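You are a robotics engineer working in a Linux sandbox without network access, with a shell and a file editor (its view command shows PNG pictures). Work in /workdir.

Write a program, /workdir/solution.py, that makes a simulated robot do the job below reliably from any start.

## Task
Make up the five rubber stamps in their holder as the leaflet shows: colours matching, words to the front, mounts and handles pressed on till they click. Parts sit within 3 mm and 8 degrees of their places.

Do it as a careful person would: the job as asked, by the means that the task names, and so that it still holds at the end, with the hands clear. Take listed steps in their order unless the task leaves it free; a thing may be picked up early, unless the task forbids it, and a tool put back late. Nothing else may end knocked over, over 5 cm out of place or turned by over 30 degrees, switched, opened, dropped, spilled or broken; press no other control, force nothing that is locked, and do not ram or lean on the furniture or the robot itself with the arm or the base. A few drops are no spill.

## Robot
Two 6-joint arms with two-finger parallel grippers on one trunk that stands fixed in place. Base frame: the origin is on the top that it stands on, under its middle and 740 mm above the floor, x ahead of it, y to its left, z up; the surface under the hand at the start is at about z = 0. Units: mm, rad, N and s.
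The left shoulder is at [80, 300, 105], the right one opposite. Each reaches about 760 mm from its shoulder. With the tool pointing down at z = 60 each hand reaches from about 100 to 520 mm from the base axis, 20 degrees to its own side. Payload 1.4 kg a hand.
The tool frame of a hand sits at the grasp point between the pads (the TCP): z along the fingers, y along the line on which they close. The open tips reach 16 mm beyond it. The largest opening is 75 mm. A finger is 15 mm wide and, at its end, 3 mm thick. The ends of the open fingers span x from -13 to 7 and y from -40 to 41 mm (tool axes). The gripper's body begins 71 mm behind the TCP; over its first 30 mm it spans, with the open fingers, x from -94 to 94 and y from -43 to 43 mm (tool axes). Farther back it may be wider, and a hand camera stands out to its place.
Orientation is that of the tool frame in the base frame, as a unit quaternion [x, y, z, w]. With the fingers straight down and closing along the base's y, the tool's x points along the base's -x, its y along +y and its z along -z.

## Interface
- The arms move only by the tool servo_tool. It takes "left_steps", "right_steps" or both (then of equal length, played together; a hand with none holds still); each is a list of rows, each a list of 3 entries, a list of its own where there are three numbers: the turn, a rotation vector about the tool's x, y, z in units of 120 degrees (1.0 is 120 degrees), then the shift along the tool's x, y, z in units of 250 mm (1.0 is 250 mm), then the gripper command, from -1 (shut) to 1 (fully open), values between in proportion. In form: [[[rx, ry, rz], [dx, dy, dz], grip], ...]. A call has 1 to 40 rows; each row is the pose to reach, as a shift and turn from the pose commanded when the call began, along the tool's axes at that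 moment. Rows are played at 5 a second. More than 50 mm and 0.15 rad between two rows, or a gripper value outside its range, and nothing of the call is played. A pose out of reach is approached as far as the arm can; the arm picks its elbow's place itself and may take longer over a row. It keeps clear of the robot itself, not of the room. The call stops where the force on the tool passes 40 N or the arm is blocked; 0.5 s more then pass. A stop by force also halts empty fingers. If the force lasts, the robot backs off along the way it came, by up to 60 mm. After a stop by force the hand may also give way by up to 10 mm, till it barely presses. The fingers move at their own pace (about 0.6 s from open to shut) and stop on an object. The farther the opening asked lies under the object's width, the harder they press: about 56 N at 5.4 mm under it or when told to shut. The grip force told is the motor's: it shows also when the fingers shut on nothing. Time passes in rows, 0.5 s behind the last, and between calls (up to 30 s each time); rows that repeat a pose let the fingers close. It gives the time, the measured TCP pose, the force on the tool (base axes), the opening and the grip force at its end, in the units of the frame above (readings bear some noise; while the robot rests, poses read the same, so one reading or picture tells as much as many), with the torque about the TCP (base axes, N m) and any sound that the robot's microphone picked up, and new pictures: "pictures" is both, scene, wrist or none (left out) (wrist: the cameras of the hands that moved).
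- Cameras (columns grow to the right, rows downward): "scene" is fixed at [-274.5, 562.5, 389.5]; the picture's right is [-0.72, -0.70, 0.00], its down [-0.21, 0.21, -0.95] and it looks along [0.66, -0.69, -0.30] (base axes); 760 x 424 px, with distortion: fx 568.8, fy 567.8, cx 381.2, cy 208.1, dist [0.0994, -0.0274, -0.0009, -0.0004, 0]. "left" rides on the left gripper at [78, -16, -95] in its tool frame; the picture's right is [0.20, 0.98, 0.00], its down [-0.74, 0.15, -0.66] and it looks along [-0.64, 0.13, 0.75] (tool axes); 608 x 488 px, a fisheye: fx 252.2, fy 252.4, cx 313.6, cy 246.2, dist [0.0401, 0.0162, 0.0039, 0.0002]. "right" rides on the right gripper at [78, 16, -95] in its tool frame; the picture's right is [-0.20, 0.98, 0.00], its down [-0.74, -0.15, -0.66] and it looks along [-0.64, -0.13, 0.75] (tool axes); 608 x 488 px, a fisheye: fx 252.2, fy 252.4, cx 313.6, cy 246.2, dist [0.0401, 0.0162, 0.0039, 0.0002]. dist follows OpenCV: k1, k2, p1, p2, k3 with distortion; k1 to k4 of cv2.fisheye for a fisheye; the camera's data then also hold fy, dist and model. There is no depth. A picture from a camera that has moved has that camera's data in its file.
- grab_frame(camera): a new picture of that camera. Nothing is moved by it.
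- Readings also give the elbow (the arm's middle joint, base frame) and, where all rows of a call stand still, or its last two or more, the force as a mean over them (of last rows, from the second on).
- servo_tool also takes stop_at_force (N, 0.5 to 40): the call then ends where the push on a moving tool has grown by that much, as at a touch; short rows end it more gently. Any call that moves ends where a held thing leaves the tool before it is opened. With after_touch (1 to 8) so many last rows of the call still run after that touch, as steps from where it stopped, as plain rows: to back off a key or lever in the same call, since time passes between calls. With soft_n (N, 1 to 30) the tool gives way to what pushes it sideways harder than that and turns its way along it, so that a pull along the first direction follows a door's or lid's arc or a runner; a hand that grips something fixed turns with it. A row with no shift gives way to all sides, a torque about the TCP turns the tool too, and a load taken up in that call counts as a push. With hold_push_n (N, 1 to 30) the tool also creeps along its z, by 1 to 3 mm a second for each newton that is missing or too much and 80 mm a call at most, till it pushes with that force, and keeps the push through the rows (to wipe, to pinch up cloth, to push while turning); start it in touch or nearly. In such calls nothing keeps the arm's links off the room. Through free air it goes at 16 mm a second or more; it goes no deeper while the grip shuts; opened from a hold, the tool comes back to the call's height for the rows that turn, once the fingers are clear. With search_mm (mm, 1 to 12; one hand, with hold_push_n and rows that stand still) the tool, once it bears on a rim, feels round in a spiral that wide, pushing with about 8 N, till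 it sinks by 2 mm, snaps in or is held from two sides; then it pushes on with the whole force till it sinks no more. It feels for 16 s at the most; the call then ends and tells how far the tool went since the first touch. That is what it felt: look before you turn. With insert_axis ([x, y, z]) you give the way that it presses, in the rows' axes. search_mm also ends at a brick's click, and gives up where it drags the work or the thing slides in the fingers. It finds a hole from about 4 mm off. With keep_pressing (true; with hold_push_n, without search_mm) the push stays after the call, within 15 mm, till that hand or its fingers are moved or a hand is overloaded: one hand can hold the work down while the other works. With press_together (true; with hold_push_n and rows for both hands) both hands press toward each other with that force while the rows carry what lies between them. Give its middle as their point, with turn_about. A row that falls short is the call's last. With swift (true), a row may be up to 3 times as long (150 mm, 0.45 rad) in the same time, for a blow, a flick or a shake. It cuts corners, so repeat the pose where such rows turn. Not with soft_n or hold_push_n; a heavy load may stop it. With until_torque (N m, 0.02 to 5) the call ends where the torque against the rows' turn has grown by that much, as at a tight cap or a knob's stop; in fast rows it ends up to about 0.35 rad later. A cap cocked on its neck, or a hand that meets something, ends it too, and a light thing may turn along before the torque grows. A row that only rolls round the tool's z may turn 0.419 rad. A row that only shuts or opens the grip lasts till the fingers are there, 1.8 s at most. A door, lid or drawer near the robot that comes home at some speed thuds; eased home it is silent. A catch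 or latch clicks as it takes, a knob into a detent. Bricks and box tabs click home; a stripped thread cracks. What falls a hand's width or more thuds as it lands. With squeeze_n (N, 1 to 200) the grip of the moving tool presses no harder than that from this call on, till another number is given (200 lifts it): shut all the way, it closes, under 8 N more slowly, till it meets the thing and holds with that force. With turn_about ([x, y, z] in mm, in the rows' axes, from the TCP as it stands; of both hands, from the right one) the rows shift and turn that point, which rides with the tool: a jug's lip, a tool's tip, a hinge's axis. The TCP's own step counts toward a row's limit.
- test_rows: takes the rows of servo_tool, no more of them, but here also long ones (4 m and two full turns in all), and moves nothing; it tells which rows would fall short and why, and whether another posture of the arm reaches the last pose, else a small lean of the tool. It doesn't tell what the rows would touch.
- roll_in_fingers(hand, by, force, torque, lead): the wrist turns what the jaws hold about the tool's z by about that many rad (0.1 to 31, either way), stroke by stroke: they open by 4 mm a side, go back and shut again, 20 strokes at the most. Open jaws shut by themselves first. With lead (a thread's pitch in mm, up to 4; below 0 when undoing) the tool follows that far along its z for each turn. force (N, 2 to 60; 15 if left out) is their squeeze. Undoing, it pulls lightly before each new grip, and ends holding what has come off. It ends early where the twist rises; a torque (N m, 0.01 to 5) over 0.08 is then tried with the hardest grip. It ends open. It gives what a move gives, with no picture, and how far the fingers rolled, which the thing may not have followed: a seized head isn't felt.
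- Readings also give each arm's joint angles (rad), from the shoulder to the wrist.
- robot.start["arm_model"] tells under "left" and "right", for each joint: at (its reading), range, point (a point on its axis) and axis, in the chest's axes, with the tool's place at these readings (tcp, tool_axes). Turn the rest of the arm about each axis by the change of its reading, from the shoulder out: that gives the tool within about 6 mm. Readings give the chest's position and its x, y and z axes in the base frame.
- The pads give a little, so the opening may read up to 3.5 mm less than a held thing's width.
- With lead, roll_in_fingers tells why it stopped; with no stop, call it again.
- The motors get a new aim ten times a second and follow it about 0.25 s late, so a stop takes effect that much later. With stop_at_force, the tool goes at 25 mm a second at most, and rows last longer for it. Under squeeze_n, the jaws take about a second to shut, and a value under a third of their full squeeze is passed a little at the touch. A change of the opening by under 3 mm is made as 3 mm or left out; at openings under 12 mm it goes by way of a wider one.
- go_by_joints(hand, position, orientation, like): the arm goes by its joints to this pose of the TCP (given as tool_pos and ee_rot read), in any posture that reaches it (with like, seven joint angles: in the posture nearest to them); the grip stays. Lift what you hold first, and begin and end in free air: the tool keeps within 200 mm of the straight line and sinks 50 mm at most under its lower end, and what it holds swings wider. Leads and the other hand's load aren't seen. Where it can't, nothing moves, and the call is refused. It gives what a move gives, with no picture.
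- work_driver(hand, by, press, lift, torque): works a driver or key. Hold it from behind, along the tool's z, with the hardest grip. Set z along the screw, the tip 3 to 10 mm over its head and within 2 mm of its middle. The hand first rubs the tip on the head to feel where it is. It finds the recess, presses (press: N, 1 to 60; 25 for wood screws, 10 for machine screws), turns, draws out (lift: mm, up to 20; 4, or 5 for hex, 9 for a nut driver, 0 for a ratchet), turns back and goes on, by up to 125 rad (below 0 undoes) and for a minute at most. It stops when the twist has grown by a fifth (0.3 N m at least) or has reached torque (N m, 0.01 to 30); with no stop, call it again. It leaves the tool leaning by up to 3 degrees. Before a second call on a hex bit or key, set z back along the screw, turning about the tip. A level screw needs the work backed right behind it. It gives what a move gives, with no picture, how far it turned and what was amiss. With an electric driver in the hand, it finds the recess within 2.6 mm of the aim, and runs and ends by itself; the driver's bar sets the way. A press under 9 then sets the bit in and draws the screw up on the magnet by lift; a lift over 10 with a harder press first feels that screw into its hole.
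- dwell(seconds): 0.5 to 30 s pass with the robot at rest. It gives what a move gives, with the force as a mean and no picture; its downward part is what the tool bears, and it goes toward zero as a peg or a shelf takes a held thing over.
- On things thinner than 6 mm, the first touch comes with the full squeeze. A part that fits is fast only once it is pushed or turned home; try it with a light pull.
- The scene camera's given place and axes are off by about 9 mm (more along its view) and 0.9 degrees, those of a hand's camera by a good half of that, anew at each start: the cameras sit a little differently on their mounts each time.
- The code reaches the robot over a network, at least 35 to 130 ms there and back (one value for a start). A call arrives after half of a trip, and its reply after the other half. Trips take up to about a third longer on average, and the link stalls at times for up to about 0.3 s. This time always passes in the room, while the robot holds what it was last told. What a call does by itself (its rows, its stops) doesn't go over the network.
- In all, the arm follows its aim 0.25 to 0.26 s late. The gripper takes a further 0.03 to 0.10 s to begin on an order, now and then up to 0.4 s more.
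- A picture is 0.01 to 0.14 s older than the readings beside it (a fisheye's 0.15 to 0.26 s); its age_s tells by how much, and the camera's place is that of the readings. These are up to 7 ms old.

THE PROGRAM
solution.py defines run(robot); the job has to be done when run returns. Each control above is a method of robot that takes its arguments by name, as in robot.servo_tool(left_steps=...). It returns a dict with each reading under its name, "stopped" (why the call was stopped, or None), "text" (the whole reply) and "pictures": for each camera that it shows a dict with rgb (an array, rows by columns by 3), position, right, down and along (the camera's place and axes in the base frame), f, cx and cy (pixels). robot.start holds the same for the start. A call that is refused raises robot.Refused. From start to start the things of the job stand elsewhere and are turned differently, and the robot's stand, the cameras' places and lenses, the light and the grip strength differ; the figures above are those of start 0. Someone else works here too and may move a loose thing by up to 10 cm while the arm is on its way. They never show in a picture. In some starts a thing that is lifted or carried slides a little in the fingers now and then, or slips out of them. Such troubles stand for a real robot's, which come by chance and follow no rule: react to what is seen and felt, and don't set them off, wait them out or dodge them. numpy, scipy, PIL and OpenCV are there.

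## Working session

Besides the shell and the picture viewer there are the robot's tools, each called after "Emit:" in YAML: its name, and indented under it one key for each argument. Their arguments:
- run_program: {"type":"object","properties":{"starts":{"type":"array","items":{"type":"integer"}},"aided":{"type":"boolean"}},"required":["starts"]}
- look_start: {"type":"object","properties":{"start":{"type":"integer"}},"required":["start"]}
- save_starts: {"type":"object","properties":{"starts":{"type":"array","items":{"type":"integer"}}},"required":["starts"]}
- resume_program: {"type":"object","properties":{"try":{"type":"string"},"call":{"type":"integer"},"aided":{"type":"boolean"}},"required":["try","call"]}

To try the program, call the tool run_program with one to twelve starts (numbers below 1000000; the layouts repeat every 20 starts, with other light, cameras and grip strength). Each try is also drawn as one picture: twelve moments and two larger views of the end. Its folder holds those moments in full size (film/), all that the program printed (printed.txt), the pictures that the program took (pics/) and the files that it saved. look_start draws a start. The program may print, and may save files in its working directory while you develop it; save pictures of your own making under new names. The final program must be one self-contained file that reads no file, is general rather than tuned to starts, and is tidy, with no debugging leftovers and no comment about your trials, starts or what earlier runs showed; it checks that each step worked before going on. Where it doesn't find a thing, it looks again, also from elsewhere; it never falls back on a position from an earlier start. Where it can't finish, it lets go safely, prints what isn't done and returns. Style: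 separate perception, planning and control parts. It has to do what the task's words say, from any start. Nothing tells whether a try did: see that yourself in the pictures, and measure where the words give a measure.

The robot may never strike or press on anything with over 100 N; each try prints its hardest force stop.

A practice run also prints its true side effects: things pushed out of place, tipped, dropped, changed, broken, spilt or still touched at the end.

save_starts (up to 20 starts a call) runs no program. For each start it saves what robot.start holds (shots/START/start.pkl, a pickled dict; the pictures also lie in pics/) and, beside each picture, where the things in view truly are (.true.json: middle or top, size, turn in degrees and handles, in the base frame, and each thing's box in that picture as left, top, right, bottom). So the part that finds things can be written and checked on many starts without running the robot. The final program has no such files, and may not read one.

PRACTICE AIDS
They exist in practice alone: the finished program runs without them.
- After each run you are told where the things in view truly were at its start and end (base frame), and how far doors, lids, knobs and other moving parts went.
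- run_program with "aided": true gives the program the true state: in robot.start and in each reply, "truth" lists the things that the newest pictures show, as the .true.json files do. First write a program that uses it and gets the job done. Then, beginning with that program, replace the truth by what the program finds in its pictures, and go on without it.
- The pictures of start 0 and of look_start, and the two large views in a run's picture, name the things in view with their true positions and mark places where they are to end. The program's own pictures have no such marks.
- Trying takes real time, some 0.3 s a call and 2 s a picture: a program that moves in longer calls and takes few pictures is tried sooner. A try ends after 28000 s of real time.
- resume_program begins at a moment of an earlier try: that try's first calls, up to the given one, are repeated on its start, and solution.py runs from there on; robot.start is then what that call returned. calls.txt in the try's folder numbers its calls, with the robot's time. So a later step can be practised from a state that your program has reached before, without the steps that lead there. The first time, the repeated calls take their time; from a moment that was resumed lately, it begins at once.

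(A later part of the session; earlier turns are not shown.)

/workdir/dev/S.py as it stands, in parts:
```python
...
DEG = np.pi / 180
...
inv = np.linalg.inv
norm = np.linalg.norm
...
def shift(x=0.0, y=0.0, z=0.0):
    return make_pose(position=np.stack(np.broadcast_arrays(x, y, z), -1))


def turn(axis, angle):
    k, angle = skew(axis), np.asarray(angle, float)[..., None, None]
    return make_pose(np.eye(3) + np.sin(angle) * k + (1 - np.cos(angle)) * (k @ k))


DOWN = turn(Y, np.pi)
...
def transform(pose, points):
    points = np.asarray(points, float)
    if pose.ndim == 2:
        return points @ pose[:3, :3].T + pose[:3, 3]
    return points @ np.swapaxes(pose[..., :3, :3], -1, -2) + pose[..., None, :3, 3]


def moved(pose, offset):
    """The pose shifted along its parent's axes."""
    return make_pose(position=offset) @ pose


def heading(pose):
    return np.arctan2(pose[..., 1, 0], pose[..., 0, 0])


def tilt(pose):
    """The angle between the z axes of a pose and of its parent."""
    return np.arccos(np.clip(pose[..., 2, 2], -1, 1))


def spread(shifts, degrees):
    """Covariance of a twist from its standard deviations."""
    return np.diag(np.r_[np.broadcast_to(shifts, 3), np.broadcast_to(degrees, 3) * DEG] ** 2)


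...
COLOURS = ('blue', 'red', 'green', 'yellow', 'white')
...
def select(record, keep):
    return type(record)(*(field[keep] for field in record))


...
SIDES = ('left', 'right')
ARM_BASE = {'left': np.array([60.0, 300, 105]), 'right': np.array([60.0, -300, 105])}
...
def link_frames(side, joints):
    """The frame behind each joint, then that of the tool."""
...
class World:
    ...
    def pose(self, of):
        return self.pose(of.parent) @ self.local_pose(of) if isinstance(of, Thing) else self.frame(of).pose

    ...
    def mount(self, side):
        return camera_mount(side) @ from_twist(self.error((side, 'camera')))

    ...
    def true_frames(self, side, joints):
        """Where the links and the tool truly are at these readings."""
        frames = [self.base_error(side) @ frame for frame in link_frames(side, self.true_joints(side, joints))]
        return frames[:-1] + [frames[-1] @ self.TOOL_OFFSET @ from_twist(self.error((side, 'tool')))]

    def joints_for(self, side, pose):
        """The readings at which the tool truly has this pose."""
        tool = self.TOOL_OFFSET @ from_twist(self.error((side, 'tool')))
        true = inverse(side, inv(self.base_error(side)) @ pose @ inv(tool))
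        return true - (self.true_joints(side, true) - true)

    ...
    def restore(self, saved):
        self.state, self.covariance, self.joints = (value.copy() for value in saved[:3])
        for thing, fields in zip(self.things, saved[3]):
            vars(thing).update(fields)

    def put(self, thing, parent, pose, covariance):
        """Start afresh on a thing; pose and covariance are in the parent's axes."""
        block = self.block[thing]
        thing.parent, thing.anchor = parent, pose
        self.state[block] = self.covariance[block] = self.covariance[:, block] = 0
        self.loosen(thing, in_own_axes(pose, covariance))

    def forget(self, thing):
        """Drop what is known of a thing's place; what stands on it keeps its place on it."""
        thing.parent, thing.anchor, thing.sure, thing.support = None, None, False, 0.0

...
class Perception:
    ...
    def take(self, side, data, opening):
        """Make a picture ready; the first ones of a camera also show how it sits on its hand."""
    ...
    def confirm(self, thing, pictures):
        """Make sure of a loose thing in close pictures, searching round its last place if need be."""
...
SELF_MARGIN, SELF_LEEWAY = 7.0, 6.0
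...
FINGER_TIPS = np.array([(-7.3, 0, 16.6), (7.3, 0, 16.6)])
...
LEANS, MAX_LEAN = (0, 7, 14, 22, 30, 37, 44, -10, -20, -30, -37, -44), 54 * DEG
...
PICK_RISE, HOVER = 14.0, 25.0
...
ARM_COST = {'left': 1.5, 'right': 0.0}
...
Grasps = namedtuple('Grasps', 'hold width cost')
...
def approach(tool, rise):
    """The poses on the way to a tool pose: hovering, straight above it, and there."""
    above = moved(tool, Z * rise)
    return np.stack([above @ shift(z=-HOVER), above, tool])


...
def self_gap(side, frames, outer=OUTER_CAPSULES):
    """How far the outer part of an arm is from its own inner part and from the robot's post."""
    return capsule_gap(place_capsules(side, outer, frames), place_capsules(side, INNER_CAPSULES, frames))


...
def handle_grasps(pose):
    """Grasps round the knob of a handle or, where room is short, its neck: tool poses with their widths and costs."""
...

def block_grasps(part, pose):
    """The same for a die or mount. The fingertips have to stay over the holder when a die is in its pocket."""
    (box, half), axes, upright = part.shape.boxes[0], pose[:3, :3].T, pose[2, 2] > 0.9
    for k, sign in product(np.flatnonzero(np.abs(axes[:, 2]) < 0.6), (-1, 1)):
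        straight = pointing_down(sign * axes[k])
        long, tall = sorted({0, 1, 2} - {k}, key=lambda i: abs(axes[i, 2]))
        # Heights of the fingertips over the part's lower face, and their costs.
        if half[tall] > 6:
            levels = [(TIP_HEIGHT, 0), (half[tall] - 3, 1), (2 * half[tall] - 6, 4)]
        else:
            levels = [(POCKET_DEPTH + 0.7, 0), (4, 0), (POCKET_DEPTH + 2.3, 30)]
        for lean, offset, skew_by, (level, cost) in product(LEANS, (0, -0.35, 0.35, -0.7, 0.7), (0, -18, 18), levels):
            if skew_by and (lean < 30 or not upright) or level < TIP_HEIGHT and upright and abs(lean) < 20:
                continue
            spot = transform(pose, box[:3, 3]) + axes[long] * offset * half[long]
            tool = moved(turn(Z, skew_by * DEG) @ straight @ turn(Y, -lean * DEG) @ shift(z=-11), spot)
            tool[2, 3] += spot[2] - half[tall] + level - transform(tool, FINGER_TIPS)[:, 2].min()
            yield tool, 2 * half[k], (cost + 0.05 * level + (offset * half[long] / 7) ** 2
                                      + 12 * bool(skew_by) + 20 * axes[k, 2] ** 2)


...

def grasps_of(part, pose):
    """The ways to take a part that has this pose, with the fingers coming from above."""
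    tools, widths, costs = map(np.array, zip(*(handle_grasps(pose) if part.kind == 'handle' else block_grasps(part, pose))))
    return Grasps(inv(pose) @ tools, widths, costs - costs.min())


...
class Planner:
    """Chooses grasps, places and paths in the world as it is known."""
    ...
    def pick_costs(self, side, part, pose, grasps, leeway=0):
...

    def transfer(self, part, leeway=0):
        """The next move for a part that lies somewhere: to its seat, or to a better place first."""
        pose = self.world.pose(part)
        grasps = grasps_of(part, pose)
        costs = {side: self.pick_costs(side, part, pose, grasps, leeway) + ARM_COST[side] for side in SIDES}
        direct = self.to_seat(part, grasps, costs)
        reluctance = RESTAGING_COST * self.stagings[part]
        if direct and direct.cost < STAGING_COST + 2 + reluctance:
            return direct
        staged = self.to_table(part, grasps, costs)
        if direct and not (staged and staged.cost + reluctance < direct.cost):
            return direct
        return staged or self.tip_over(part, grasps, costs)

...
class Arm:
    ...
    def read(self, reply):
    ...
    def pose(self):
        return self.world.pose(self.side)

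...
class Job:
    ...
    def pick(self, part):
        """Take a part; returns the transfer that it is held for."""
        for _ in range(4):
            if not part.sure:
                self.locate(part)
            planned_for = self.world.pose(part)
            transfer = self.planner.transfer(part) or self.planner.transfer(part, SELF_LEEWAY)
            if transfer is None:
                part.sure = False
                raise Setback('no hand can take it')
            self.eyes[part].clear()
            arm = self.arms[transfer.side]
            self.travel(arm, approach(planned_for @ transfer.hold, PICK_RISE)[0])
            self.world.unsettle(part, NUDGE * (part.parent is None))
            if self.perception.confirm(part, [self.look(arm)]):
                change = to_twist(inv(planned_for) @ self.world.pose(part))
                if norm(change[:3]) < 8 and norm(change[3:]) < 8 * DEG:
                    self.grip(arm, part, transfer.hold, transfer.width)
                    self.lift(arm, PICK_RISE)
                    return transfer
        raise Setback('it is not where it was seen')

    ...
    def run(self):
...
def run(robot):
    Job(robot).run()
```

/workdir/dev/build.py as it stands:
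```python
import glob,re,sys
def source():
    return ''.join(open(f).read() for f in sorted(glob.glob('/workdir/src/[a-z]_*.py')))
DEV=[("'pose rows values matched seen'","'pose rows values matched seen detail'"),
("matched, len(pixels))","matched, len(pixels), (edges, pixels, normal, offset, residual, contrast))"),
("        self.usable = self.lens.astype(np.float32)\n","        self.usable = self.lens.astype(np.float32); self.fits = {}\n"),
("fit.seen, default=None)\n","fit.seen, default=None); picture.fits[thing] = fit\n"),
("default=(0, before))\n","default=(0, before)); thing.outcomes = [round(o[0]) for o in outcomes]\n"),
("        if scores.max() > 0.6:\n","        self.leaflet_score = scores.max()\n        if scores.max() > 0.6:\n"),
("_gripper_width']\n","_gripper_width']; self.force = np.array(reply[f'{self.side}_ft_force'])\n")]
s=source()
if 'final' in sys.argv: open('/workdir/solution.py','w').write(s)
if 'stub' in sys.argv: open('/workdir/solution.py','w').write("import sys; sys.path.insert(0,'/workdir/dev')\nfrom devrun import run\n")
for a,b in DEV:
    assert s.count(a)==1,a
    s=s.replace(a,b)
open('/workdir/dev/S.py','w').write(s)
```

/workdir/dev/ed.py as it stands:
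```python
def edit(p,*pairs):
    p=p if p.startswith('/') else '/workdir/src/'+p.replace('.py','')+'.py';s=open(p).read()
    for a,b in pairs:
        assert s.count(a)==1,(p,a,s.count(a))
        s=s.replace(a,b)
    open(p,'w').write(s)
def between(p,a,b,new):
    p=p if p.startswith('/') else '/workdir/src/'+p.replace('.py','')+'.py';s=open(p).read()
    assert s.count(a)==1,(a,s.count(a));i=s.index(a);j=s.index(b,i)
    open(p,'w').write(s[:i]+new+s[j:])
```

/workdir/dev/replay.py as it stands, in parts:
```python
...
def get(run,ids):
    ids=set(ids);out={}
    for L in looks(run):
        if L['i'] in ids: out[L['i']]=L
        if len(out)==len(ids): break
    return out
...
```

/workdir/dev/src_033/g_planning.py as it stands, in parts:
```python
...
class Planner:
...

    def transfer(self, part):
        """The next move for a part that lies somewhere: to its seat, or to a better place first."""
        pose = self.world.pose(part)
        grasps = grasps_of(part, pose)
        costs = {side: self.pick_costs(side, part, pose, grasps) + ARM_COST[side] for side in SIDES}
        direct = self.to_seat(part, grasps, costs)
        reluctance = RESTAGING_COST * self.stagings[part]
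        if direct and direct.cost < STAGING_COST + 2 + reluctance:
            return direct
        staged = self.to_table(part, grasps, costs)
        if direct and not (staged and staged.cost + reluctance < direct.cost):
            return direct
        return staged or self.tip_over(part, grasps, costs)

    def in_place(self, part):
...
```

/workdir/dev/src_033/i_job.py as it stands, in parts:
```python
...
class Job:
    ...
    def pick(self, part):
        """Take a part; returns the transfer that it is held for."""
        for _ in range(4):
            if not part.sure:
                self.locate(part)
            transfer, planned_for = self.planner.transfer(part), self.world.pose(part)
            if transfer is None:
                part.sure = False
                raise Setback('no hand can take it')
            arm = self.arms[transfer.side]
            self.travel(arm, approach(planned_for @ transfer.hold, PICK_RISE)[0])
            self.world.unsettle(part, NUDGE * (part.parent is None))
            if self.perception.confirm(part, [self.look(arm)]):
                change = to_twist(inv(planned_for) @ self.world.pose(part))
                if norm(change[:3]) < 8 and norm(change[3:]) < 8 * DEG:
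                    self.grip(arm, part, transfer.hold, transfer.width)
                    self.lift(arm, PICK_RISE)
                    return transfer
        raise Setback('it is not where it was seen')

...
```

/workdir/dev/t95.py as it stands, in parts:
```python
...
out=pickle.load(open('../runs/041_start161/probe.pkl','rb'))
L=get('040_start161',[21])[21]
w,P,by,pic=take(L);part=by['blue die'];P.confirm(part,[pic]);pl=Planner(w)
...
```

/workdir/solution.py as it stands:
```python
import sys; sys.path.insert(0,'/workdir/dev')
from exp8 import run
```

```bash
cd /workdir/dev; export OMP_NUM_THREADS=1; nproc; cat > t96.py <<'E'
from replay import *
import S
from multiprocessing import Pool
def peg_grasps(part,pose):
    out=[]
    for yaw,lean,off in product(np.arange(0,360,15),LEANS,(0,)):
        tool=moved(turn(Z,yaw*DEG)@DOWN@turn(Y,-lean*DEG)@shift(z=-13),transform(pose,Z*13))
        tool[2,3]+=pose[2,3]+11.2-transform(tool,FINGER_TIPS)[:,2].min()
        if abs(lean)<=22: out.append((tool,7,0))
    t,w,c=map(np.array,zip(*out));return Grasps(inv(pose)@t,w,c.astype(float))
def skew_grasps(part,pose,sk):
    g=grasps_of(part,pose);g=select(g,np.abs((pose@g.hold)[:,:3,1]@pose[:3,:2]).max(1)>0.999)
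    H=np.concatenate([turn(Z,s*DEG)@g.hold for s in sk]);return Grasps(H,np.tile(g.width,len(sk)),np.tile(g.cost,len(sk)))
def work(run):
    L=get(run,[60])[60];w,P,by=restore(L)
    for t in w.things: w.forget(t)
    rng=np.random.default_rng(int(run.split('start')[1]));pl=Planner(w);res=[]
    while len(res)<45:
        p=np.array([rng.uniform(-100,170),rng.uniform(-260,260)])
        if norm(p)<100 or min(norm(p-b[:2]) for b in ARM_BASE.values())<(95 if p[0]>115 else 135): continue
        part=by[COLOURS[rng.integers(5)]+' die'];pose=shift(*p,0)@turn(Z,rng.uniform(0,6.283));w.put(part,None,pose,spread(1,1))
        def best(g,lee=0): return min(pl.pick_costs(s,part,pose,g,lee).min() for s in SIDES)
        g=grasps_of(part,pose);r=[best(g)]
        if r[0]>5: r+=[best(g,6),best(peg_grasps(part,pose)),best(skew_grasps(part,pose,(-18,18))),best(skew_grasps(part,pose,(-28,28)))]
        res.append((p,part.colour,heading(pose)/DEG,r));w.forget(part)
    return res
with Pool(4) as pool: R=sum(pool.map(work,['040_start161','040_start162','040_start168','040_start187','040_start194','040_start197','040_start199','040_start240']),[])
pickle.dump(R,open('t96.pkl','wb'))
bad=[r for r in R if len(r[3])>1];print(len(R),len(bad),np.isinf([r[3] for r in bad]).sum(0))
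for r in sorted(bad,key=lambda r:r[0][0]):
    if np.isinf(r[3][0]): print(r[0].round(),r[1],round(r[2]),np.round(r[3]))
E
time python t96.py
```

```text
1
360 13 [3 2 1 1 1]
[-99. -22.] red 127 [inf inf inf inf inf]
[ -92. -256.] blue -139 [inf inf  1.  3.  1.]
[  71. -155.] white -158 [inf  7.  0.  2.  1.]
real	1m15.510s
user	2m7.530s
sys	0m16.343s
```

```bash
cd /workdir/dev; export OMP_NUM_THREADS=1; cat > t97.py <<'E'
exec(open('t96.py').read().split('def work')[0])
for run,i in (('040_start161',21),):
    L=get(run,[i])[i]
    w,P,by,pic=take(L);part=by['blue die'];P.confirm(part,[pic]);pl=Planner(w);pose=w.pose(part)
    for name,g in (('plain',grasps_of(part,pose)),('peg',peg_grasps(part,pose)),('skew18',skew_grasps(part,pose,(-18,18))),('skew28',skew_grasps(part,pose,(-28,28)))):
        for s in SIDES:
            c=pl.pick_costs(s,part,pose,g);print(name,s,np.isfinite(c).sum())
            for k in np.argsort(c)[:3]:
                if np.isfinite(c[k]):
                    J=w.joints_for(s,approach(pose@g.hold[k],PICK_RISE))
                    print('    cost %.1f w %.0f lean %.0f'%(c[k],g.width[k],tilt(pose@g.hold[k]@DOWN)/DEG),g.hold[k][:3,3].round(),'read %.0f true %.0f'%(self_gap(s,link_frames(s,J)).min(),self_gap(s,w.true_frames(s,J)).min()))
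E
python t97.py; grep -h "  grip " ../runs/0[34]*/log.txt | awk '{print}' | python -c "
import sys,re
n=0;k=0
for l in sys.stdin:
    m=re.search(r'lean (\d+) w ([\d.]+)',l);n+=1
    if int(m[1])>=30: k+=1
print(n,k)"
```

```text
plain left 0
plain right 2
    cost 6.4 w 56 lean 14 [ 0. 12. 24.] read 12 true 7
    cost 35.7 w 56 lean 14 [ 0. 12. 25.] read 12 true 7
peg left 3
    cost 2.1 w 7 lean 20 [-2.  4. 29.] read 18 true 11
    cost 4.3 w 7 lean 10 [-1.  2. 29.] read 10 true 10
    cost 7.5 w 7 lean 20 [-3.  3. 29.] read 9 true 10
peg right 0
skew18 left 9
    cost 13.0 w 26 lean 0 [-19.   6.  22.] read 9 true 10
    cost 13.1 w 26 lean 20 [-22.   7.  22.] read 10 true 13
    cost 13.3 w 26 lean 20 [-22.   7.  24.] read 10 true 12
skew18 right 0
skew28 left 22
    cost 3.9 w 56 lean 20 [ 0. -1. 24.] read 12 true 9
    cost 4.1 w 56 lean 10 [-5. 10. 23.] read 11 true 13
    cost 4.7 w 56 lean 20 [ 0. -1. 22.] read 12 true 8
skew28 right 0
863 70
```

```bash
cd /workdir/runs; python - <<'E'
import glob,re
for f in sorted(glob.glob('0[234]*/log.txt')):
    ls=open(f).read().split('\n');cur=''
    for i,l in enumerate(ls):
        if l.startswith('=='): cur=l
        m=re.match(r'  grip (\w+) .*lean (\d+) w ([\d.]+) hold \[(.*?)\]',l)
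        if m and 'handle' not in cur and int(m[2])>=29:
            h=[float(x) for x in m[4].split()]
            if min(abs(h[0]),abs(h[1]))>0.8:
                nxt=[x for x in ls[i+1:i+6] if 'gripped' in x or 'SETB' in x]
                print(f[:12],cur[:16],l[7:90],nxt[:1])
E
```

```text
023_start16/ == red mount cal right [ 690. -319.   22.] lean 44 w 50.0 hold [ 2.4 12.9 21.8] room 0.25 ['  gripped 49.3 inhand [ -1.3   1.3  -1.6  -0.   -1.  -13.3]']
029_start96/ == red mount cal right [ 691. -318.   22.] lean 44 w 50.0 hold [ 2.4 12.9 21.8] room 0.23 ['  gripped 49.8 inhand [ -1.6   0.    0.6  -0.6  -0.7 -13.3]']
032_start113 == yellow die ca left [   6. -148.   22.] lean 30 w 36.0 hold [-12.2  -1.7  22. ] room 0.73 ['  gripped 34.7 inhand [-0.5  1.8 -0.7 -0.7 -0.3 13.8]']
033_start116 == red mount cal right [ 691. -320.   22.] lean 44 w 50.0 hold [ 2.4 12.9 21.8] room 0.21 ['  gripped 49.0 inhand [ -0.9   2.   -7.5  -0.   -1.1 -13.3]']
038_start156 == red mount cal right [ 691. -319.   22.] lean 44 w 50.0 hold [ 2.4 12.9 21.8] room 0.25 ['  gripped 49.5 inhand [ -1.4   0.5  -4.1  -0.4  -0.9 -13.3]']
```

```bash
cd /workdir/dev; export OMP_NUM_THREADS=1; python - <<'E'
from ed import *
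edit('g_planning',
('''def block_grasps(part, pose):
    """The same for a die or mount. The fingertips have to stay over the holder when a die is in its pocket."""
''','''def block_grasps(part, pose, askew):
    """The same for a die or mount. The fingertips have to stay over the holder when a die is in its pocket.

    Fingers that come down askew turn the part as they shut; unless that is asked for, only a far-leaning hand does so.
    """
'''),
("            if skew_by and (lean < 30 or not upright) or level",
 "            if skew_by and not (upright and (askew or lean >= 30)) or level"),
('''def grasps_of(part, pose):
    """The ways to take a part that has this pose, with the fingers coming from above."""
    tools, widths, costs = map(np.array, zip(*(handle_grasps(pose) if part.kind == 'handle' else block_grasps(part, pose))))
''','''def grasps_of(part, pose, askew=False):
    """The ways to take a part that has this pose, with the fingers coming from above."""
    ways = handle_grasps(pose) if part.kind == 'handle' else block_grasps(part, pose, askew)
    tools, widths, costs = map(np.array, zip(*ways))
'''),
('''    def transfer(self, part, leeway=0):
        """The next move for a part that lies somewhere: to its seat, or to a better place first."""
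        pose = self.world.pose(part)
        grasps = grasps_of(part, pose)
        costs = {side: self.pick_costs(side, part, pose, grasps, leeway) + ARM_COST[side] for side in SIDES}
        direct''','''    def transfer(self, part):
        """The next move for a part that lies somewhere, or None. Askew and tight grasps serve where no other does."""
        pose = self.world.pose(part)
        for askew, leeway in ((False, 0), (True, 0), (True, SELF_LEEWAY)):
            grasps = grasps_of(part, pose, askew)
            costs = {side: self.pick_costs(side, part, pose, grasps, leeway) + ARM_COST[side] for side in SIDES}
            transfer = self.best_move(part, grasps, costs)
            if transfer:
                break
        return transfer

    def best_move(self, part, grasps, costs):
        """With one of these grasps to the part's seat, or to a better place first."""
        direct'''))
edit('i_job',
('''            planned_for = self.world.pose(part)
            transfer = self.planner.transfer(part) or self.planner.transfer(part, SELF_LEEWAY)
''','''            transfer, planned_for = self.planner.transfer(part), self.world.pose(part)
'''))
E
python build.py; cat > t94.py <<'E'
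from replay import *
L=get('040_start161',[21])[21]
w,P,by,pic=take(L);part=by['blue die'];P.confirm(part,[pic]);pl=Planner(w)
for n in range(12):
    t0=time.time();t=pl.transfer(part)
    if t is None: print('none');break
    tool=w.pose(part)@t.hold;J=w.joints_for(t.side,approach(tool,PICK_RISE));s=t.side
    print(t.side,'w',t.width,'lean %.0f'%(tilt(tool@DOWN)/DEG),t.hold[:3,3].round(),'skew %.0f'%np.degrees(np.arcsin(np.abs(t.hold[:2,1]).min())),'cost %.1f'%t.cost,t.onto and t.onto.name,'read %.0f true %.0f'%(self_gap(s,link_frames(s,J)).min(),self_gap(s,w.true_frames(s,J)).min()),'%.1fs'%(time.time()-t0))
    w.barred[t.side].append(J[2])
E
python t94.py
```

```text
right w 56.0 lean 14 [ 0. 12. 24.] skew 0 cost 12.5 None read 12 true 7 1.3s
left w 26.0 lean 0 [-20.   0.  22.] skew 18 cost 32.0 None read 9 true 10 2.7s
left w 26.0 lean 20 [-23.   1.  22.] skew 18 cost 33.7 None read 10 true 11 2.7s
left w 26.0 lean 30 [-25.   2.  22.] skew 18 cost 36.1 None read 11 true 11 2.9s
left w 26.0 lean 7 [-18.  -0.  25.] skew 18 cost 63.0 None read 9 true 6 2.6s
right w 56.0 lean 22 [ 0.  4. 24.] skew 0 cost 8.5 None read 8 true 5 4.7s
left w 56.0 lean 20 [ 0. 13. 22.] skew 0 cost 14.4 None read 4 true 5 4.6s
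left w 56.0 lean 20 [-1.  4. 24.] skew 18 cost 22.7 None read 9 true 4 4.5s
right w 56.0 lean 30 [ 2. 14. 24.] skew 18 cost 24.6 None read 9 true 4 4.8s
right w 56.0 lean 37 [ 2. 11. 23.] skew 18 cost 25.8 None read 8 true 4 4.6s
left w 56.0 lean 10 [-1. 11. 23.] skew 18 cost 26.1 None read 4 true 6 4.5s
right w 56.0 lean 22 [-1. 13. 24.] skew 18 cost 27.2 None read 3 true 16 4.7s
```

```bash
cd /workdir; python dev/build.py stub
```

```text
(no output)
```

Emit:
run_program:
  starts: [161,181,201,221,252,253,258,255]

```text
start 161: the program ran to its end; ended at 1327 s after 826 calls; force stops 0; side effects: none; picture: runs/042_start161/film.png
truly, at the start (base frame, mm): stamp holder middle [278.0, -125.0, 10.0], turned -44.0 degrees; blue stamp die middle [71.0, 161.0, 8.0], turned 164.0 degrees; red stamp die middle [153.0, -158.0, 8.0], turned 45.0 degrees; green stamp die middle [360.0, 64.0, 8.0], turned 122.0 degrees; yellow stamp die middle [185.0, 75.0, 8.0], turned 139.0 degrees; white stamp die middle [291.0, 213.0, 8.0], turned 5.0 degrees; received stamp mount middle [587.0, -197.0, 9.0], turned -53.0 degrees; blue stamp handle middle [406.0, -77.0, 35.0], turned -46.0 degrees; urgent stamp mount middle [657.0, -321.0, 9.0], turned -63.0 degrees; red stamp handle middle [277.0, 57.0, 35.0], turned -46.0 degrees; copy stamp mount middle [479.0, -391.0, 9.0], turned -16.0 degrees; green stamp handle middle [449.0, -121.0, 35.0], turned -46.0 degrees; paid stamp mount middle [475.0, -253.0, 9.0], turned -111.0 degrees; yellow stamp handle middle [320.0, 12.0, 35.0], turned -46.0 degrees; void stamp mount middle [532.0, -500.0, 9.0], turned -29.0 degrees; white stamp handle middle [363.0, -32.0, 35.0], turned -46.0 degrees
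truly, at the end (base frame, mm): stamp holder middle [278.0, -125.0, 10.0], turned -44.0 degrees; blue stamp die middle [187.0, -37.0, 24.0], turned -44.0 degrees; red stamp die middle [240.0, -88.0, 24.0], turned -44.0 degrees; green stamp die middle [290.0, -136.0, 24.0], turned -44.0 degrees; yellow stamp die middle [336.0, -180.0, 24.0], turned -44.0 degrees; white stamp die middle [377.0, -221.0, 24.0], turned -44.0 degrees; received stamp mount middle [187.0, -37.0, 35.0], turned -44.0 degrees; blue stamp handle middle [187.0, -37.0, 63.0], turned -179.0 degrees; urgent stamp mount middle [240.0, -88.0, 35.0], turned -44.0 degrees; red stamp handle middle [240.0, -88.0, 63.0], turned -44.0 degrees; copy stamp mount middle [290.0, -136.0, 35.0], turned -45.0 degrees; green stamp handle middle [290.0, -136.0, 63.0], turned -29.0 degrees; paid stamp mount middle [336.0, -180.0, 35.0], turned -44.0 degrees; yellow stamp handle middle [336.0, -180.0, 63.0], turned -104.0 degrees; void stamp mount middle [377.0, -221.0, 35.0], turned -45.0 degrees; white stamp handle middle [377.0, -221.0, 63.0], turned 91.0 degrees
blue die: the fingers did not get round it
All five stamps are made up.
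real 1089 calls 826 looks 129

start 181: the program ran to its end; ended at 1313 s after 802 calls; force stops 0; side effects: none; picture: runs/042_start181/film.png
truly, at the start (base frame, mm): stamp holder middle [278.0, -125.0, 10.0], turned -44.0 degrees; blue stamp die middle [71.0, 161.0, 8.0], turned 164.0 degrees; red stamp die middle [153.0, -158.0, 8.0], turned 45.0 degrees; green stamp die middle [360.0, 64.0, 8.0], turned 122.0 degrees; yellow stamp die middle [185.0, 75.0, 8.0], turned 139.0 degrees; white stamp die middle [291.0, 213.0, 8.0], turned 5.0 degrees; received stamp mount middle [587.0, -197.0, 9.0], turned -53.0 degrees; blue stamp handle middle [406.0, -77.0, 35.0], turned -46.0 degrees; urgent stamp mount middle [657.0, -321.0, 9.0], turned -63.0 degrees; red stamp handle middle [277.0, 57.0, 35.0], turned -46.0 degrees; copy stamp mount middle [479.0, -391.0, 9.0], turned -16.0 degrees; green stamp handle middle [449.0, -121.0, 35.0], turned -46.0 degrees; paid stamp mount middle [475.0, -253.0, 9.0], turned -111.0 degrees; yellow stamp handle middle [320.0, 12.0, 35.0], turned -46.0 degrees; void stamp mount middle [532.0, -500.0, 9.0], turned -29.0 degrees; white stamp handle middle [363.0, -32.0, 35.0], turned -46.0 degrees
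truly, at the end (base frame, mm): stamp holder middle [278.0, -125.0, 10.0], turned -44.0 degrees; blue stamp die middle [186.0, -37.0, 24.0], turned -44.0 degrees; red stamp die middle [240.0, -88.0, 24.0], turned -44.0 degrees; green stamp die middle [289.0, -137.0, 24.0], turned -44.0 degrees; yellow stamp die middle [334.0, -180.0, 24.0], turned -44.0 degrees; white stamp die middle [377.0, -221.0, 24.0], turned -44.0 degrees; received stamp mount middle [186.0, -37.0, 35.0], turned -44.0 degrees; blue stamp handle middle [186.0, -37.0, 63.0], turned -29.0 degrees; urgent stamp mount middle [240.0, -88.0, 35.0], turned -44.0 degrees; red stamp handle middle [240.0, -88.0, 63.0], turned -44.0 degrees; copy stamp mount middle [289.0, -137.0, 35.0], turned -44.0 degrees; green stamp handle middle [289.0, -137.0, 63.0], turned -75.0 degrees; paid stamp mount middle [334.0, -180.0, 35.0], turned -44.0 degrees; yellow stamp handle middle [334.0, -180.0, 63.0], turned -89.0 degrees; void stamp mount middle [377.0, -221.0, 35.0], turned -44.0 degrees; white stamp handle middle [377.0, -221.0, 63.0], turned 135.0 degrees
blue die: it slipped out of the fingers
blue die: it slipped out of the fingers
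All five stamps are made up.
real 1090 calls 802 looks 130

start 201: the program ran to its end; ended at 1344 s after 835 calls; force stops 0; side effects: none; picture: runs/042_start201/film.png
truly, at the start (base frame, mm): stamp holder middle [278.0, -125.0, 10.0], turned -44.0 degrees; blue stamp die middle [71.0, 161.0, 8.0], turned 164.0 degrees; red stamp die middle [153.0, -158.0, 8.0], turned 45.0 degrees; green stamp die middle [360.0, 64.0, 8.0], turned 122.0 degrees; yellow stamp die middle [185.0, 75.0, 8.0], turned 139.0 degrees; white stamp die middle [291.0, 213.0, 8.0], turned 5.0 degrees; received stamp mount middle [587.0, -197.0, 9.0], turned -53.0 degrees; blue stamp handle middle [406.0, -77.0, 35.0], turned -46.0 degrees; urgent stamp mount middle [657.0, -321.0, 9.0], turned -63.0 degrees; red stamp handle middle [277.0, 57.0, 35.0], turned -46.0 degrees; copy stamp mount middle [479.0, -391.0, 9.0], turned -16.0 degrees; green stamp handle middle [449.0, -121.0, 35.0], turned -46.0 degrees; paid stamp mount middle [475.0, -253.0, 9.0], turned -111.0 degrees; yellow stamp handle middle [320.0, 12.0, 35.0], turned -46.0 degrees; void stamp mount middle [532.0, -500.0, 9.0], turned -29.0 degrees; white stamp handle middle [363.0, -32.0, 35.0], turned -46.0 degrees
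truly, at the end (base frame, mm): stamp holder middle [278.0, -125.0, 10.0], turned -44.0 degrees; blue stamp die middle [187.0, -37.0, 24.0], turned -44.0 degrees; red stamp die middle [241.0, -88.0, 24.0], turned -44.0 degrees; green stamp die middle [289.0, -136.0, 24.0], turned -44.0 degrees; yellow stamp die middle [336.0, -180.0, 24.0], turned -44.0 degrees; white stamp die middle [377.0, -220.0, 24.0], turned -44.0 degrees; received stamp mount middle [187.0, -37.0, 35.0], turned -45.0 degrees; blue stamp handle middle [187.0, -37.0, 63.0], turned -180.0 degrees; urgent stamp mount middle [241.0, -88.0, 35.0], turned -44.0 degrees; red stamp handle middle [241.0, -88.0, 63.0], turned -44.0 degrees; copy stamp mount middle [289.0, -136.0, 35.0], turned -44.0 degrees; green stamp handle middle [289.0, -136.0, 63.0], turned -30.0 degrees; paid stamp mount middle [336.0, -180.0, 35.0], turned -44.0 degrees; yellow stamp handle middle [336.0, -180.0, 63.0], turned -88.0 degrees; void stamp mount middle [377.0, -220.0, 35.0], turned -44.0 degrees; white stamp handle middle [377.0, -220.0, 63.0], turned -75.0 degrees
blue die: the fingers did not get round it
blue die: the arm does not get there
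All five stamps are made up.
real 1088 calls 835 looks 129

start 221: the program ran to its end; ended at 1321 s after 800 calls; force stops 0; side effects: none; picture: runs/042_start221/film.png
truly, at the start (base frame, mm): stamp holder middle [278.0, -125.0, 10.0], turned -44.0 degrees; blue stamp die middle [71.0, 161.0, 8.0], turned 164.0 degrees; red stamp die middle [153.0, -158.0, 8.0], turned 45.0 degrees; green stamp die middle [360.0, 64.0, 8.0], turned 122.0 degrees; yellow stamp die middle [185.0, 75.0, 8.0], turned 139.0 degrees; white stamp die middle [291.0, 213.0, 8.0], turned 5.0 degrees; received stamp mount middle [587.0, -197.0, 9.0], turned -53.0 degrees; blue stamp handle middle [406.0, -77.0, 35.0], turned -46.0 degrees; urgent stamp mount middle [657.0, -321.0, 9.0], turned -63.0 degrees; red stamp handle middle [277.0, 57.0, 35.0], turned -46.0 degrees; copy stamp mount middle [479.0, -391.0, 9.0], turned -16.0 degrees; green stamp handle middle [449.0, -121.0, 35.0], turned -46.0 degrees; paid stamp mount middle [475.0, -253.0, 9.0], turned -111.0 degrees; yellow stamp handle middle [320.0, 12.0, 35.0], turned -46.0 degrees; void stamp mount middle [532.0, -500.0, 9.0], turned -29.0 degrees; white stamp handle middle [363.0, -32.0, 35.0], turned -46.0 degrees
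truly, at the end (base frame, mm): stamp holder middle [278.0, -125.0, 10.0], turned -44.0 degrees; blue stamp die middle [187.0, -36.0, 24.0], turned -44.0 degrees; red stamp die middle [239.0, -89.0, 24.0], turned -44.0 degrees; green stamp die middle [290.0, -136.0, 24.0], turned -44.0 degrees; yellow stamp die middle [335.0, -179.0, 24.0], turned -44.0 degrees; white stamp die middle [377.0, -220.0, 24.0], turned -44.0 degrees; received stamp mount middle [187.0, -36.0, 35.0], turned -44.0 degrees; blue stamp handle middle [187.0, -36.0, 63.0], turned -179.0 degrees; urgent stamp mount middle [239.0, -89.0, 35.0], turned -45.0 degrees; red stamp handle middle [239.0, -89.0, 63.0], turned -45.0 degrees; copy stamp mount middle [290.0, -136.0, 35.0], turned -45.0 degrees; green stamp handle middle [290.0, -136.0, 63.0], turned -30.0 degrees; paid stamp mount middle [335.0, -179.0, 35.0], turned -44.0 degrees; yellow stamp handle middle [335.0, -179.0, 63.0], turned 136.0 degrees; void stamp mount middle [377.0, -220.0, 35.0], turned -44.0 degrees; white stamp handle middle [377.0, -220.0, 63.0], turned -103.0 degrees
All five stamps are made up.
real 1069 calls 800 looks 124

start 252: the program ran to its end; ended at 1139 s after 737 calls; force stops 0; side effects: none; picture: runs/042_start252/film.png
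truly, at the start (base frame, mm): stamp holder middle [281.0, -100.0, 10.0], turned -45.0 degrees; blue stamp die middle [-78.0, 144.0, 8.0], turned -12.0 degrees; red stamp die middle [154.0, 111.0, 8.0], turned -117.0 degrees; green stamp die middle [38.0, 94.0, 8.0], turned 41.0 degrees; yellow stamp die middle [87.0, -105.0, 8.0], turned -54.0 degrees; white stamp die middle [100.0, 148.0, 8.0], turned -103.0 degrees; received stamp mount middle [552.0, -301.0, 9.0], turned 50.0 degrees; blue stamp handle middle [412.0, -43.0, 35.0], turned -40.0 degrees; urgent stamp mount middle [652.0, -286.0, 9.0], turned -14.0 degrees; red stamp handle middle [269.0, 75.0, 35.0], turned -40.0 degrees; copy stamp mount middle [325.0, -305.0, 9.0], turned -14.0 degrees; green stamp handle middle [460.0, -83.0, 35.0], turned -40.0 degrees; paid stamp mount middle [480.0, -217.0, 9.0], turned -37.0 degrees; yellow stamp handle middle [317.0, 36.0, 35.0], turned -40.0 degrees; void stamp mount middle [546.0, -387.0, 9.0], turned -22.0 degrees; white stamp handle middle [365.0, -4.0, 35.0], turned -40.0 degrees
truly, at the end (base frame, mm): stamp holder middle [281.0, -100.0, 10.0], turned -45.0 degrees; blue stamp die middle [190.0, -10.0, 24.0], turned -45.0 degrees; red stamp die middle [244.0, -62.0, 24.0], turned -45.0 degrees; green stamp die middle [292.0, -110.0, 24.0], turned -45.0 degrees; yellow stamp die middle [337.0, -155.0, 24.0], turned -45.0 degrees; white stamp die middle [378.0, -196.0, 24.0], turned -45.0 degrees; received stamp mount middle [190.0, -10.0, 35.0], turned -45.0 degrees; blue stamp handle middle [190.0, -10.0, 63.0], turned 45.0 degrees; urgent stamp mount middle [244.0, -62.0, 35.0], turned -45.0 degrees; red stamp handle middle [244.0, -62.0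, 63.0], turned -89.0 degrees; copy stamp mount middle [292.0, -110.0, 35.0], turned -44.0 degrees; green stamp handle middle [292.0, -110.0, 63.0], turned 105.0 degrees; paid stamp mount middle [337.0, -155.0, 35.0], turned -45.0 degrees; yellow stamp handle middle [337.0, -155.0, 63.0], turned 150.0 degrees; void stamp mount middle [378.0, -196.0, 35.0], turned -44.0 degrees; white stamp handle middle [378.0, -196.0, 63.0], turned -29.0 degrees
All five stamps are made up.
real 1009 calls 737 looks 121

start 253: the program ran to its end; ended at 1317 s after 797 calls; force stops 0; side effects: none; picture: runs/042_start253/film.png
truly, at the start (base frame, mm): stamp holder middle [258.0, -131.0, 10.0], turned -44.0 degrees; blue stamp die middle [133.0, 122.0, 8.0], turned -81.0 degrees; red stamp die middle [150.0, 221.0, 8.0], turned 19.0 degrees; green stamp die middle [263.0, 70.0, 8.0], turned -17.0 degrees; yellow stamp die middle [14.0, -161.0, 8.0], turned -60.0 degrees; white stamp die middle [-85.0, 164.0, 8.0], turned -13.0 degrees; received stamp mount middle [487.0, -192.0, 9.0], turned -28.0 degrees; blue stamp handle middle [360.0, -124.0, 35.0], turned -45.0 degrees; urgent stamp mount middle [580.0, -292.0, 9.0], turned -37.0 degrees; red stamp handle middle [228.0, 8.0, 35.0], turned -45.0 degrees; copy stamp mount middle [282.0, -294.0, 9.0], turned -41.0 degrees; green stamp handle middle [404.0, -168.0, 35.0], turned -45.0 degrees; paid stamp mount middle [517.0, -319.0, 9.0], turned 138.0 degrees; yellow stamp handle middle [272.0, -36.0, 35.0], turned -45.0 degrees; void stamp mount middle [450.0, -470.0, 9.0], turned 24.0 degrees; white stamp handle middle [316.0, -80.0, 35.0], turned -45.0 degrees
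truly, at the end (base frame, mm): stamp holder middle [258.0, -131.0, 10.0], turned -44.0 degrees; blue stamp die middle [167.0, -42.0, 24.0], turned -44.0 degrees; yellow stamp die middle [315.0, -187.0, 24.0], turned -44.0 degrees; white stamp die middle [356.0, -228.0, 24.0], turned -45.0 degrees; received stamp mount middle [167.0, -42.0, 35.0], turned -44.0 degrees; blue stamp handle middle [167.0, -42.0, 63.0], turned -59.0 degrees; copy stamp mount middle [269.0, -143.0, 35.0], turned -44.0 degrees; paid stamp mount middle [315.0, -187.0, 35.0], turned -45.0 degrees; yellow stamp handle middle [315.0, -187.0, 63.0], turned -90.0 degrees; void stamp mount middle [356.0, -228.0, 35.0], turned -44.0 degrees; white stamp handle middle [356.0, -228.0, 63.0], turned -59.0 degrees; leaflet middle [467.0, 71.0, 133.0], turned -45.0 degrees; handle block middle [315.0, -81.0, 8.0], turned -45.0 degrees
All five stamps are made up.
real 1131 calls 797 looks 120

start 258: the program ran to its end; ended at 1215 s after 721 calls; force stops 0; side effects: none; picture: runs/042_start258/film.png
truly, at the start (base frame, mm): stamp holder middle [323.0, -234.0, 10.0], turned -44.0 degrees; blue stamp die middle [165.0, -23.0, 8.0], turned -12.0 degrees; red stamp die middle [191.0, 114.0, 8.0], turned -122.0 degrees; green stamp die middle [371.0, -32.0, 8.0], turned 150.0 degrees; yellow stamp die middle [1.0, 141.0, 8.0], turned -173.0 degrees; white stamp die middle [92.0, 122.0, 8.0], turned -124.0 degrees; received stamp mount middle [557.0, -277.0, 9.0], turned -73.0 degrees; blue stamp handle middle [415.0, -176.0, 35.0], turned -41.0 degrees; urgent stamp mount middle [591.0, -368.0, 9.0], turned -42.0 degrees; red stamp handle middle [274.0, -54.0,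 35.0], turned -41.0 degrees; copy stamp mount middle [471.0, -415.0, 9.0], turned -33.0 degrees; green stamp handle middle [462.0, -216.0, 35.0], turned -41.0 degrees; paid stamp mount middle [513.0, -340.0, 9.0], turned 124.0 degrees; yellow stamp handle middle [321.0, -95.0, 35.0], turned -41.0 degrees; void stamp mount middle [424.0, -483.0, 9.0], turned -26.0 degrees; white stamp handle middle [368.0, -135.0, 35.0], turned -41.0 degrees
truly, at the end (base frame, mm): stamp holder middle [323.0, -234.0, 10.0], turned -44.0 degrees; blue stamp die middle [230.0, -146.0, 24.0], turned -44.0 degrees; red stamp die middle [285.0, -197.0, 24.0], turned -44.0 degrees; green stamp die middle [335.0, -246.0, 24.0], turned -44.0 degrees; yellow stamp die middle [380.0, -290.0, 24.0], turned -44.0 degrees; white stamp die middle [422.0, -330.0, 24.0], turned -44.0 degrees; received stamp mount middle [230.0, -146.0, 35.0], turned -44.0 degrees; blue stamp handle middle [230.0, -146.0, 63.0], turned 77.0 degrees; urgent stamp mount middle [285.0, -197.0, 35.0], turned -43.0 degrees; red stamp handle middle [285.0, -197.0, 63.0], turned -149.0 degrees; copy stamp mount middle [335.0, -246.0, 35.0], turned -43.0 degrees; green stamp handle middle [335.0, -246.0, 63.0], turned -43.0 degrees; paid stamp mount middle [380.0, -290.0, 35.0], turned -44.0 degrees; yellow stamp handle middle [380.0, -290.0, 63.0], turned 166.0 degrees; void stamp mount middle [422.0, -330.0, 35.0], turned -44.0 degrees; white stamp handle middle [422.0, -330.0, 63.0], turned 166.0 degrees
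All five stamps are made up.
real 1032 calls 721 looks 118

start 255: the program ran to its end; ended at 1495 s after 879 calls; force stops 0; side effects: none; picture: runs/042_start255/film.png
truly, at the start (base frame, mm): stamp holder middle [330.0, -201.0, 10.0], turned -41.0 degrees; blue stamp die middle [192.0, 194.0, 8.0], turned 19.0 degrees; red stamp die middle [479.0, -92.0, 8.0], turned -41.0 degrees; green stamp die middle [101.0, 19.0, 8.0], turned 28.0 degrees; yellow stamp die middle [205.0, -240.0, 8.0], turned 148.0 degrees; white stamp die middle [129.0, 241.0, 8.0], turned -115.0 degrees; received stamp mount middle [621.0, -168.0, 9.0], turned -19.0 degrees; blue stamp handle middle [418.0, -123.0, 35.0], turned -41.0 degrees; urgent stamp mount middle [690.0, -279.0, 9.0], turned -60.0 degrees; red stamp handle middle [279.0, 0.0, 35.0], turned -41.0 degrees; copy stamp mount middle [473.0, -380.0, 9.0], turned 180.0 degrees; green stamp handle middle [465.0, -164.0, 35.0], turned -41.0 degrees; paid stamp mount middle [590.0, -299.0, 9.0], turned 86.0 degrees; yellow stamp handle middle [325.0, -41.0, 35.0], turned -41.0 degrees; void stamp mount middle [530.0, -437.0, 9.0], turned -78.0 degrees; white stamp handle middle [372.0, -82.0, 35.0], turned -41.0 degrees
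truly, at the end (base frame, mm): stamp holder middle [330.0, -201.0, 10.0], turned -41.0 degrees; blue stamp die middle [235.0, -117.0, 24.0], turned -41.0 degrees; red stamp die middle [291.0, -167.0, 24.0], turned -41.0 degrees; green stamp die middle [342.0, -210.0, 24.0], turned -41.0 degrees; yellow stamp die middle [390.0, -252.0, 24.0], turned -41.0 degrees; white stamp die middle [434.0, -291.0, 24.0], turned -41.0 degrees; received stamp mount middle [235.0, -117.0, 35.0], turned -41.0 degrees; blue stamp handle middle [235.0, -117.0, 63.0], turned 3.0 degrees; urgent stamp mount middle [291.0, -167.0, 35.0], turned -41.0 degrees; red stamp handle middle [291.0, -167.0, 63.0], turned 3.0 degrees; copy stamp mount middle [342.0, -210.0, 35.0], turned -41.0 degrees; green stamp handle middle [342.0, -210.0, 63.0], turned -56.0 degrees; paid stamp mount middle [390.0, -252.0, 35.0], turned -41.0 degrees; yellow stamp handle middle [390.0, -252.0, 63.0], turned -131.0 degrees; void stamp mount middle [434.0, -291.0, 35.0], turned -41.0 degrees; white stamp handle middle [434.0, -291.0, 63.0], turned -86.0 degrees
All five stamps are made up.
real 1170 calls 879 looks 133
```

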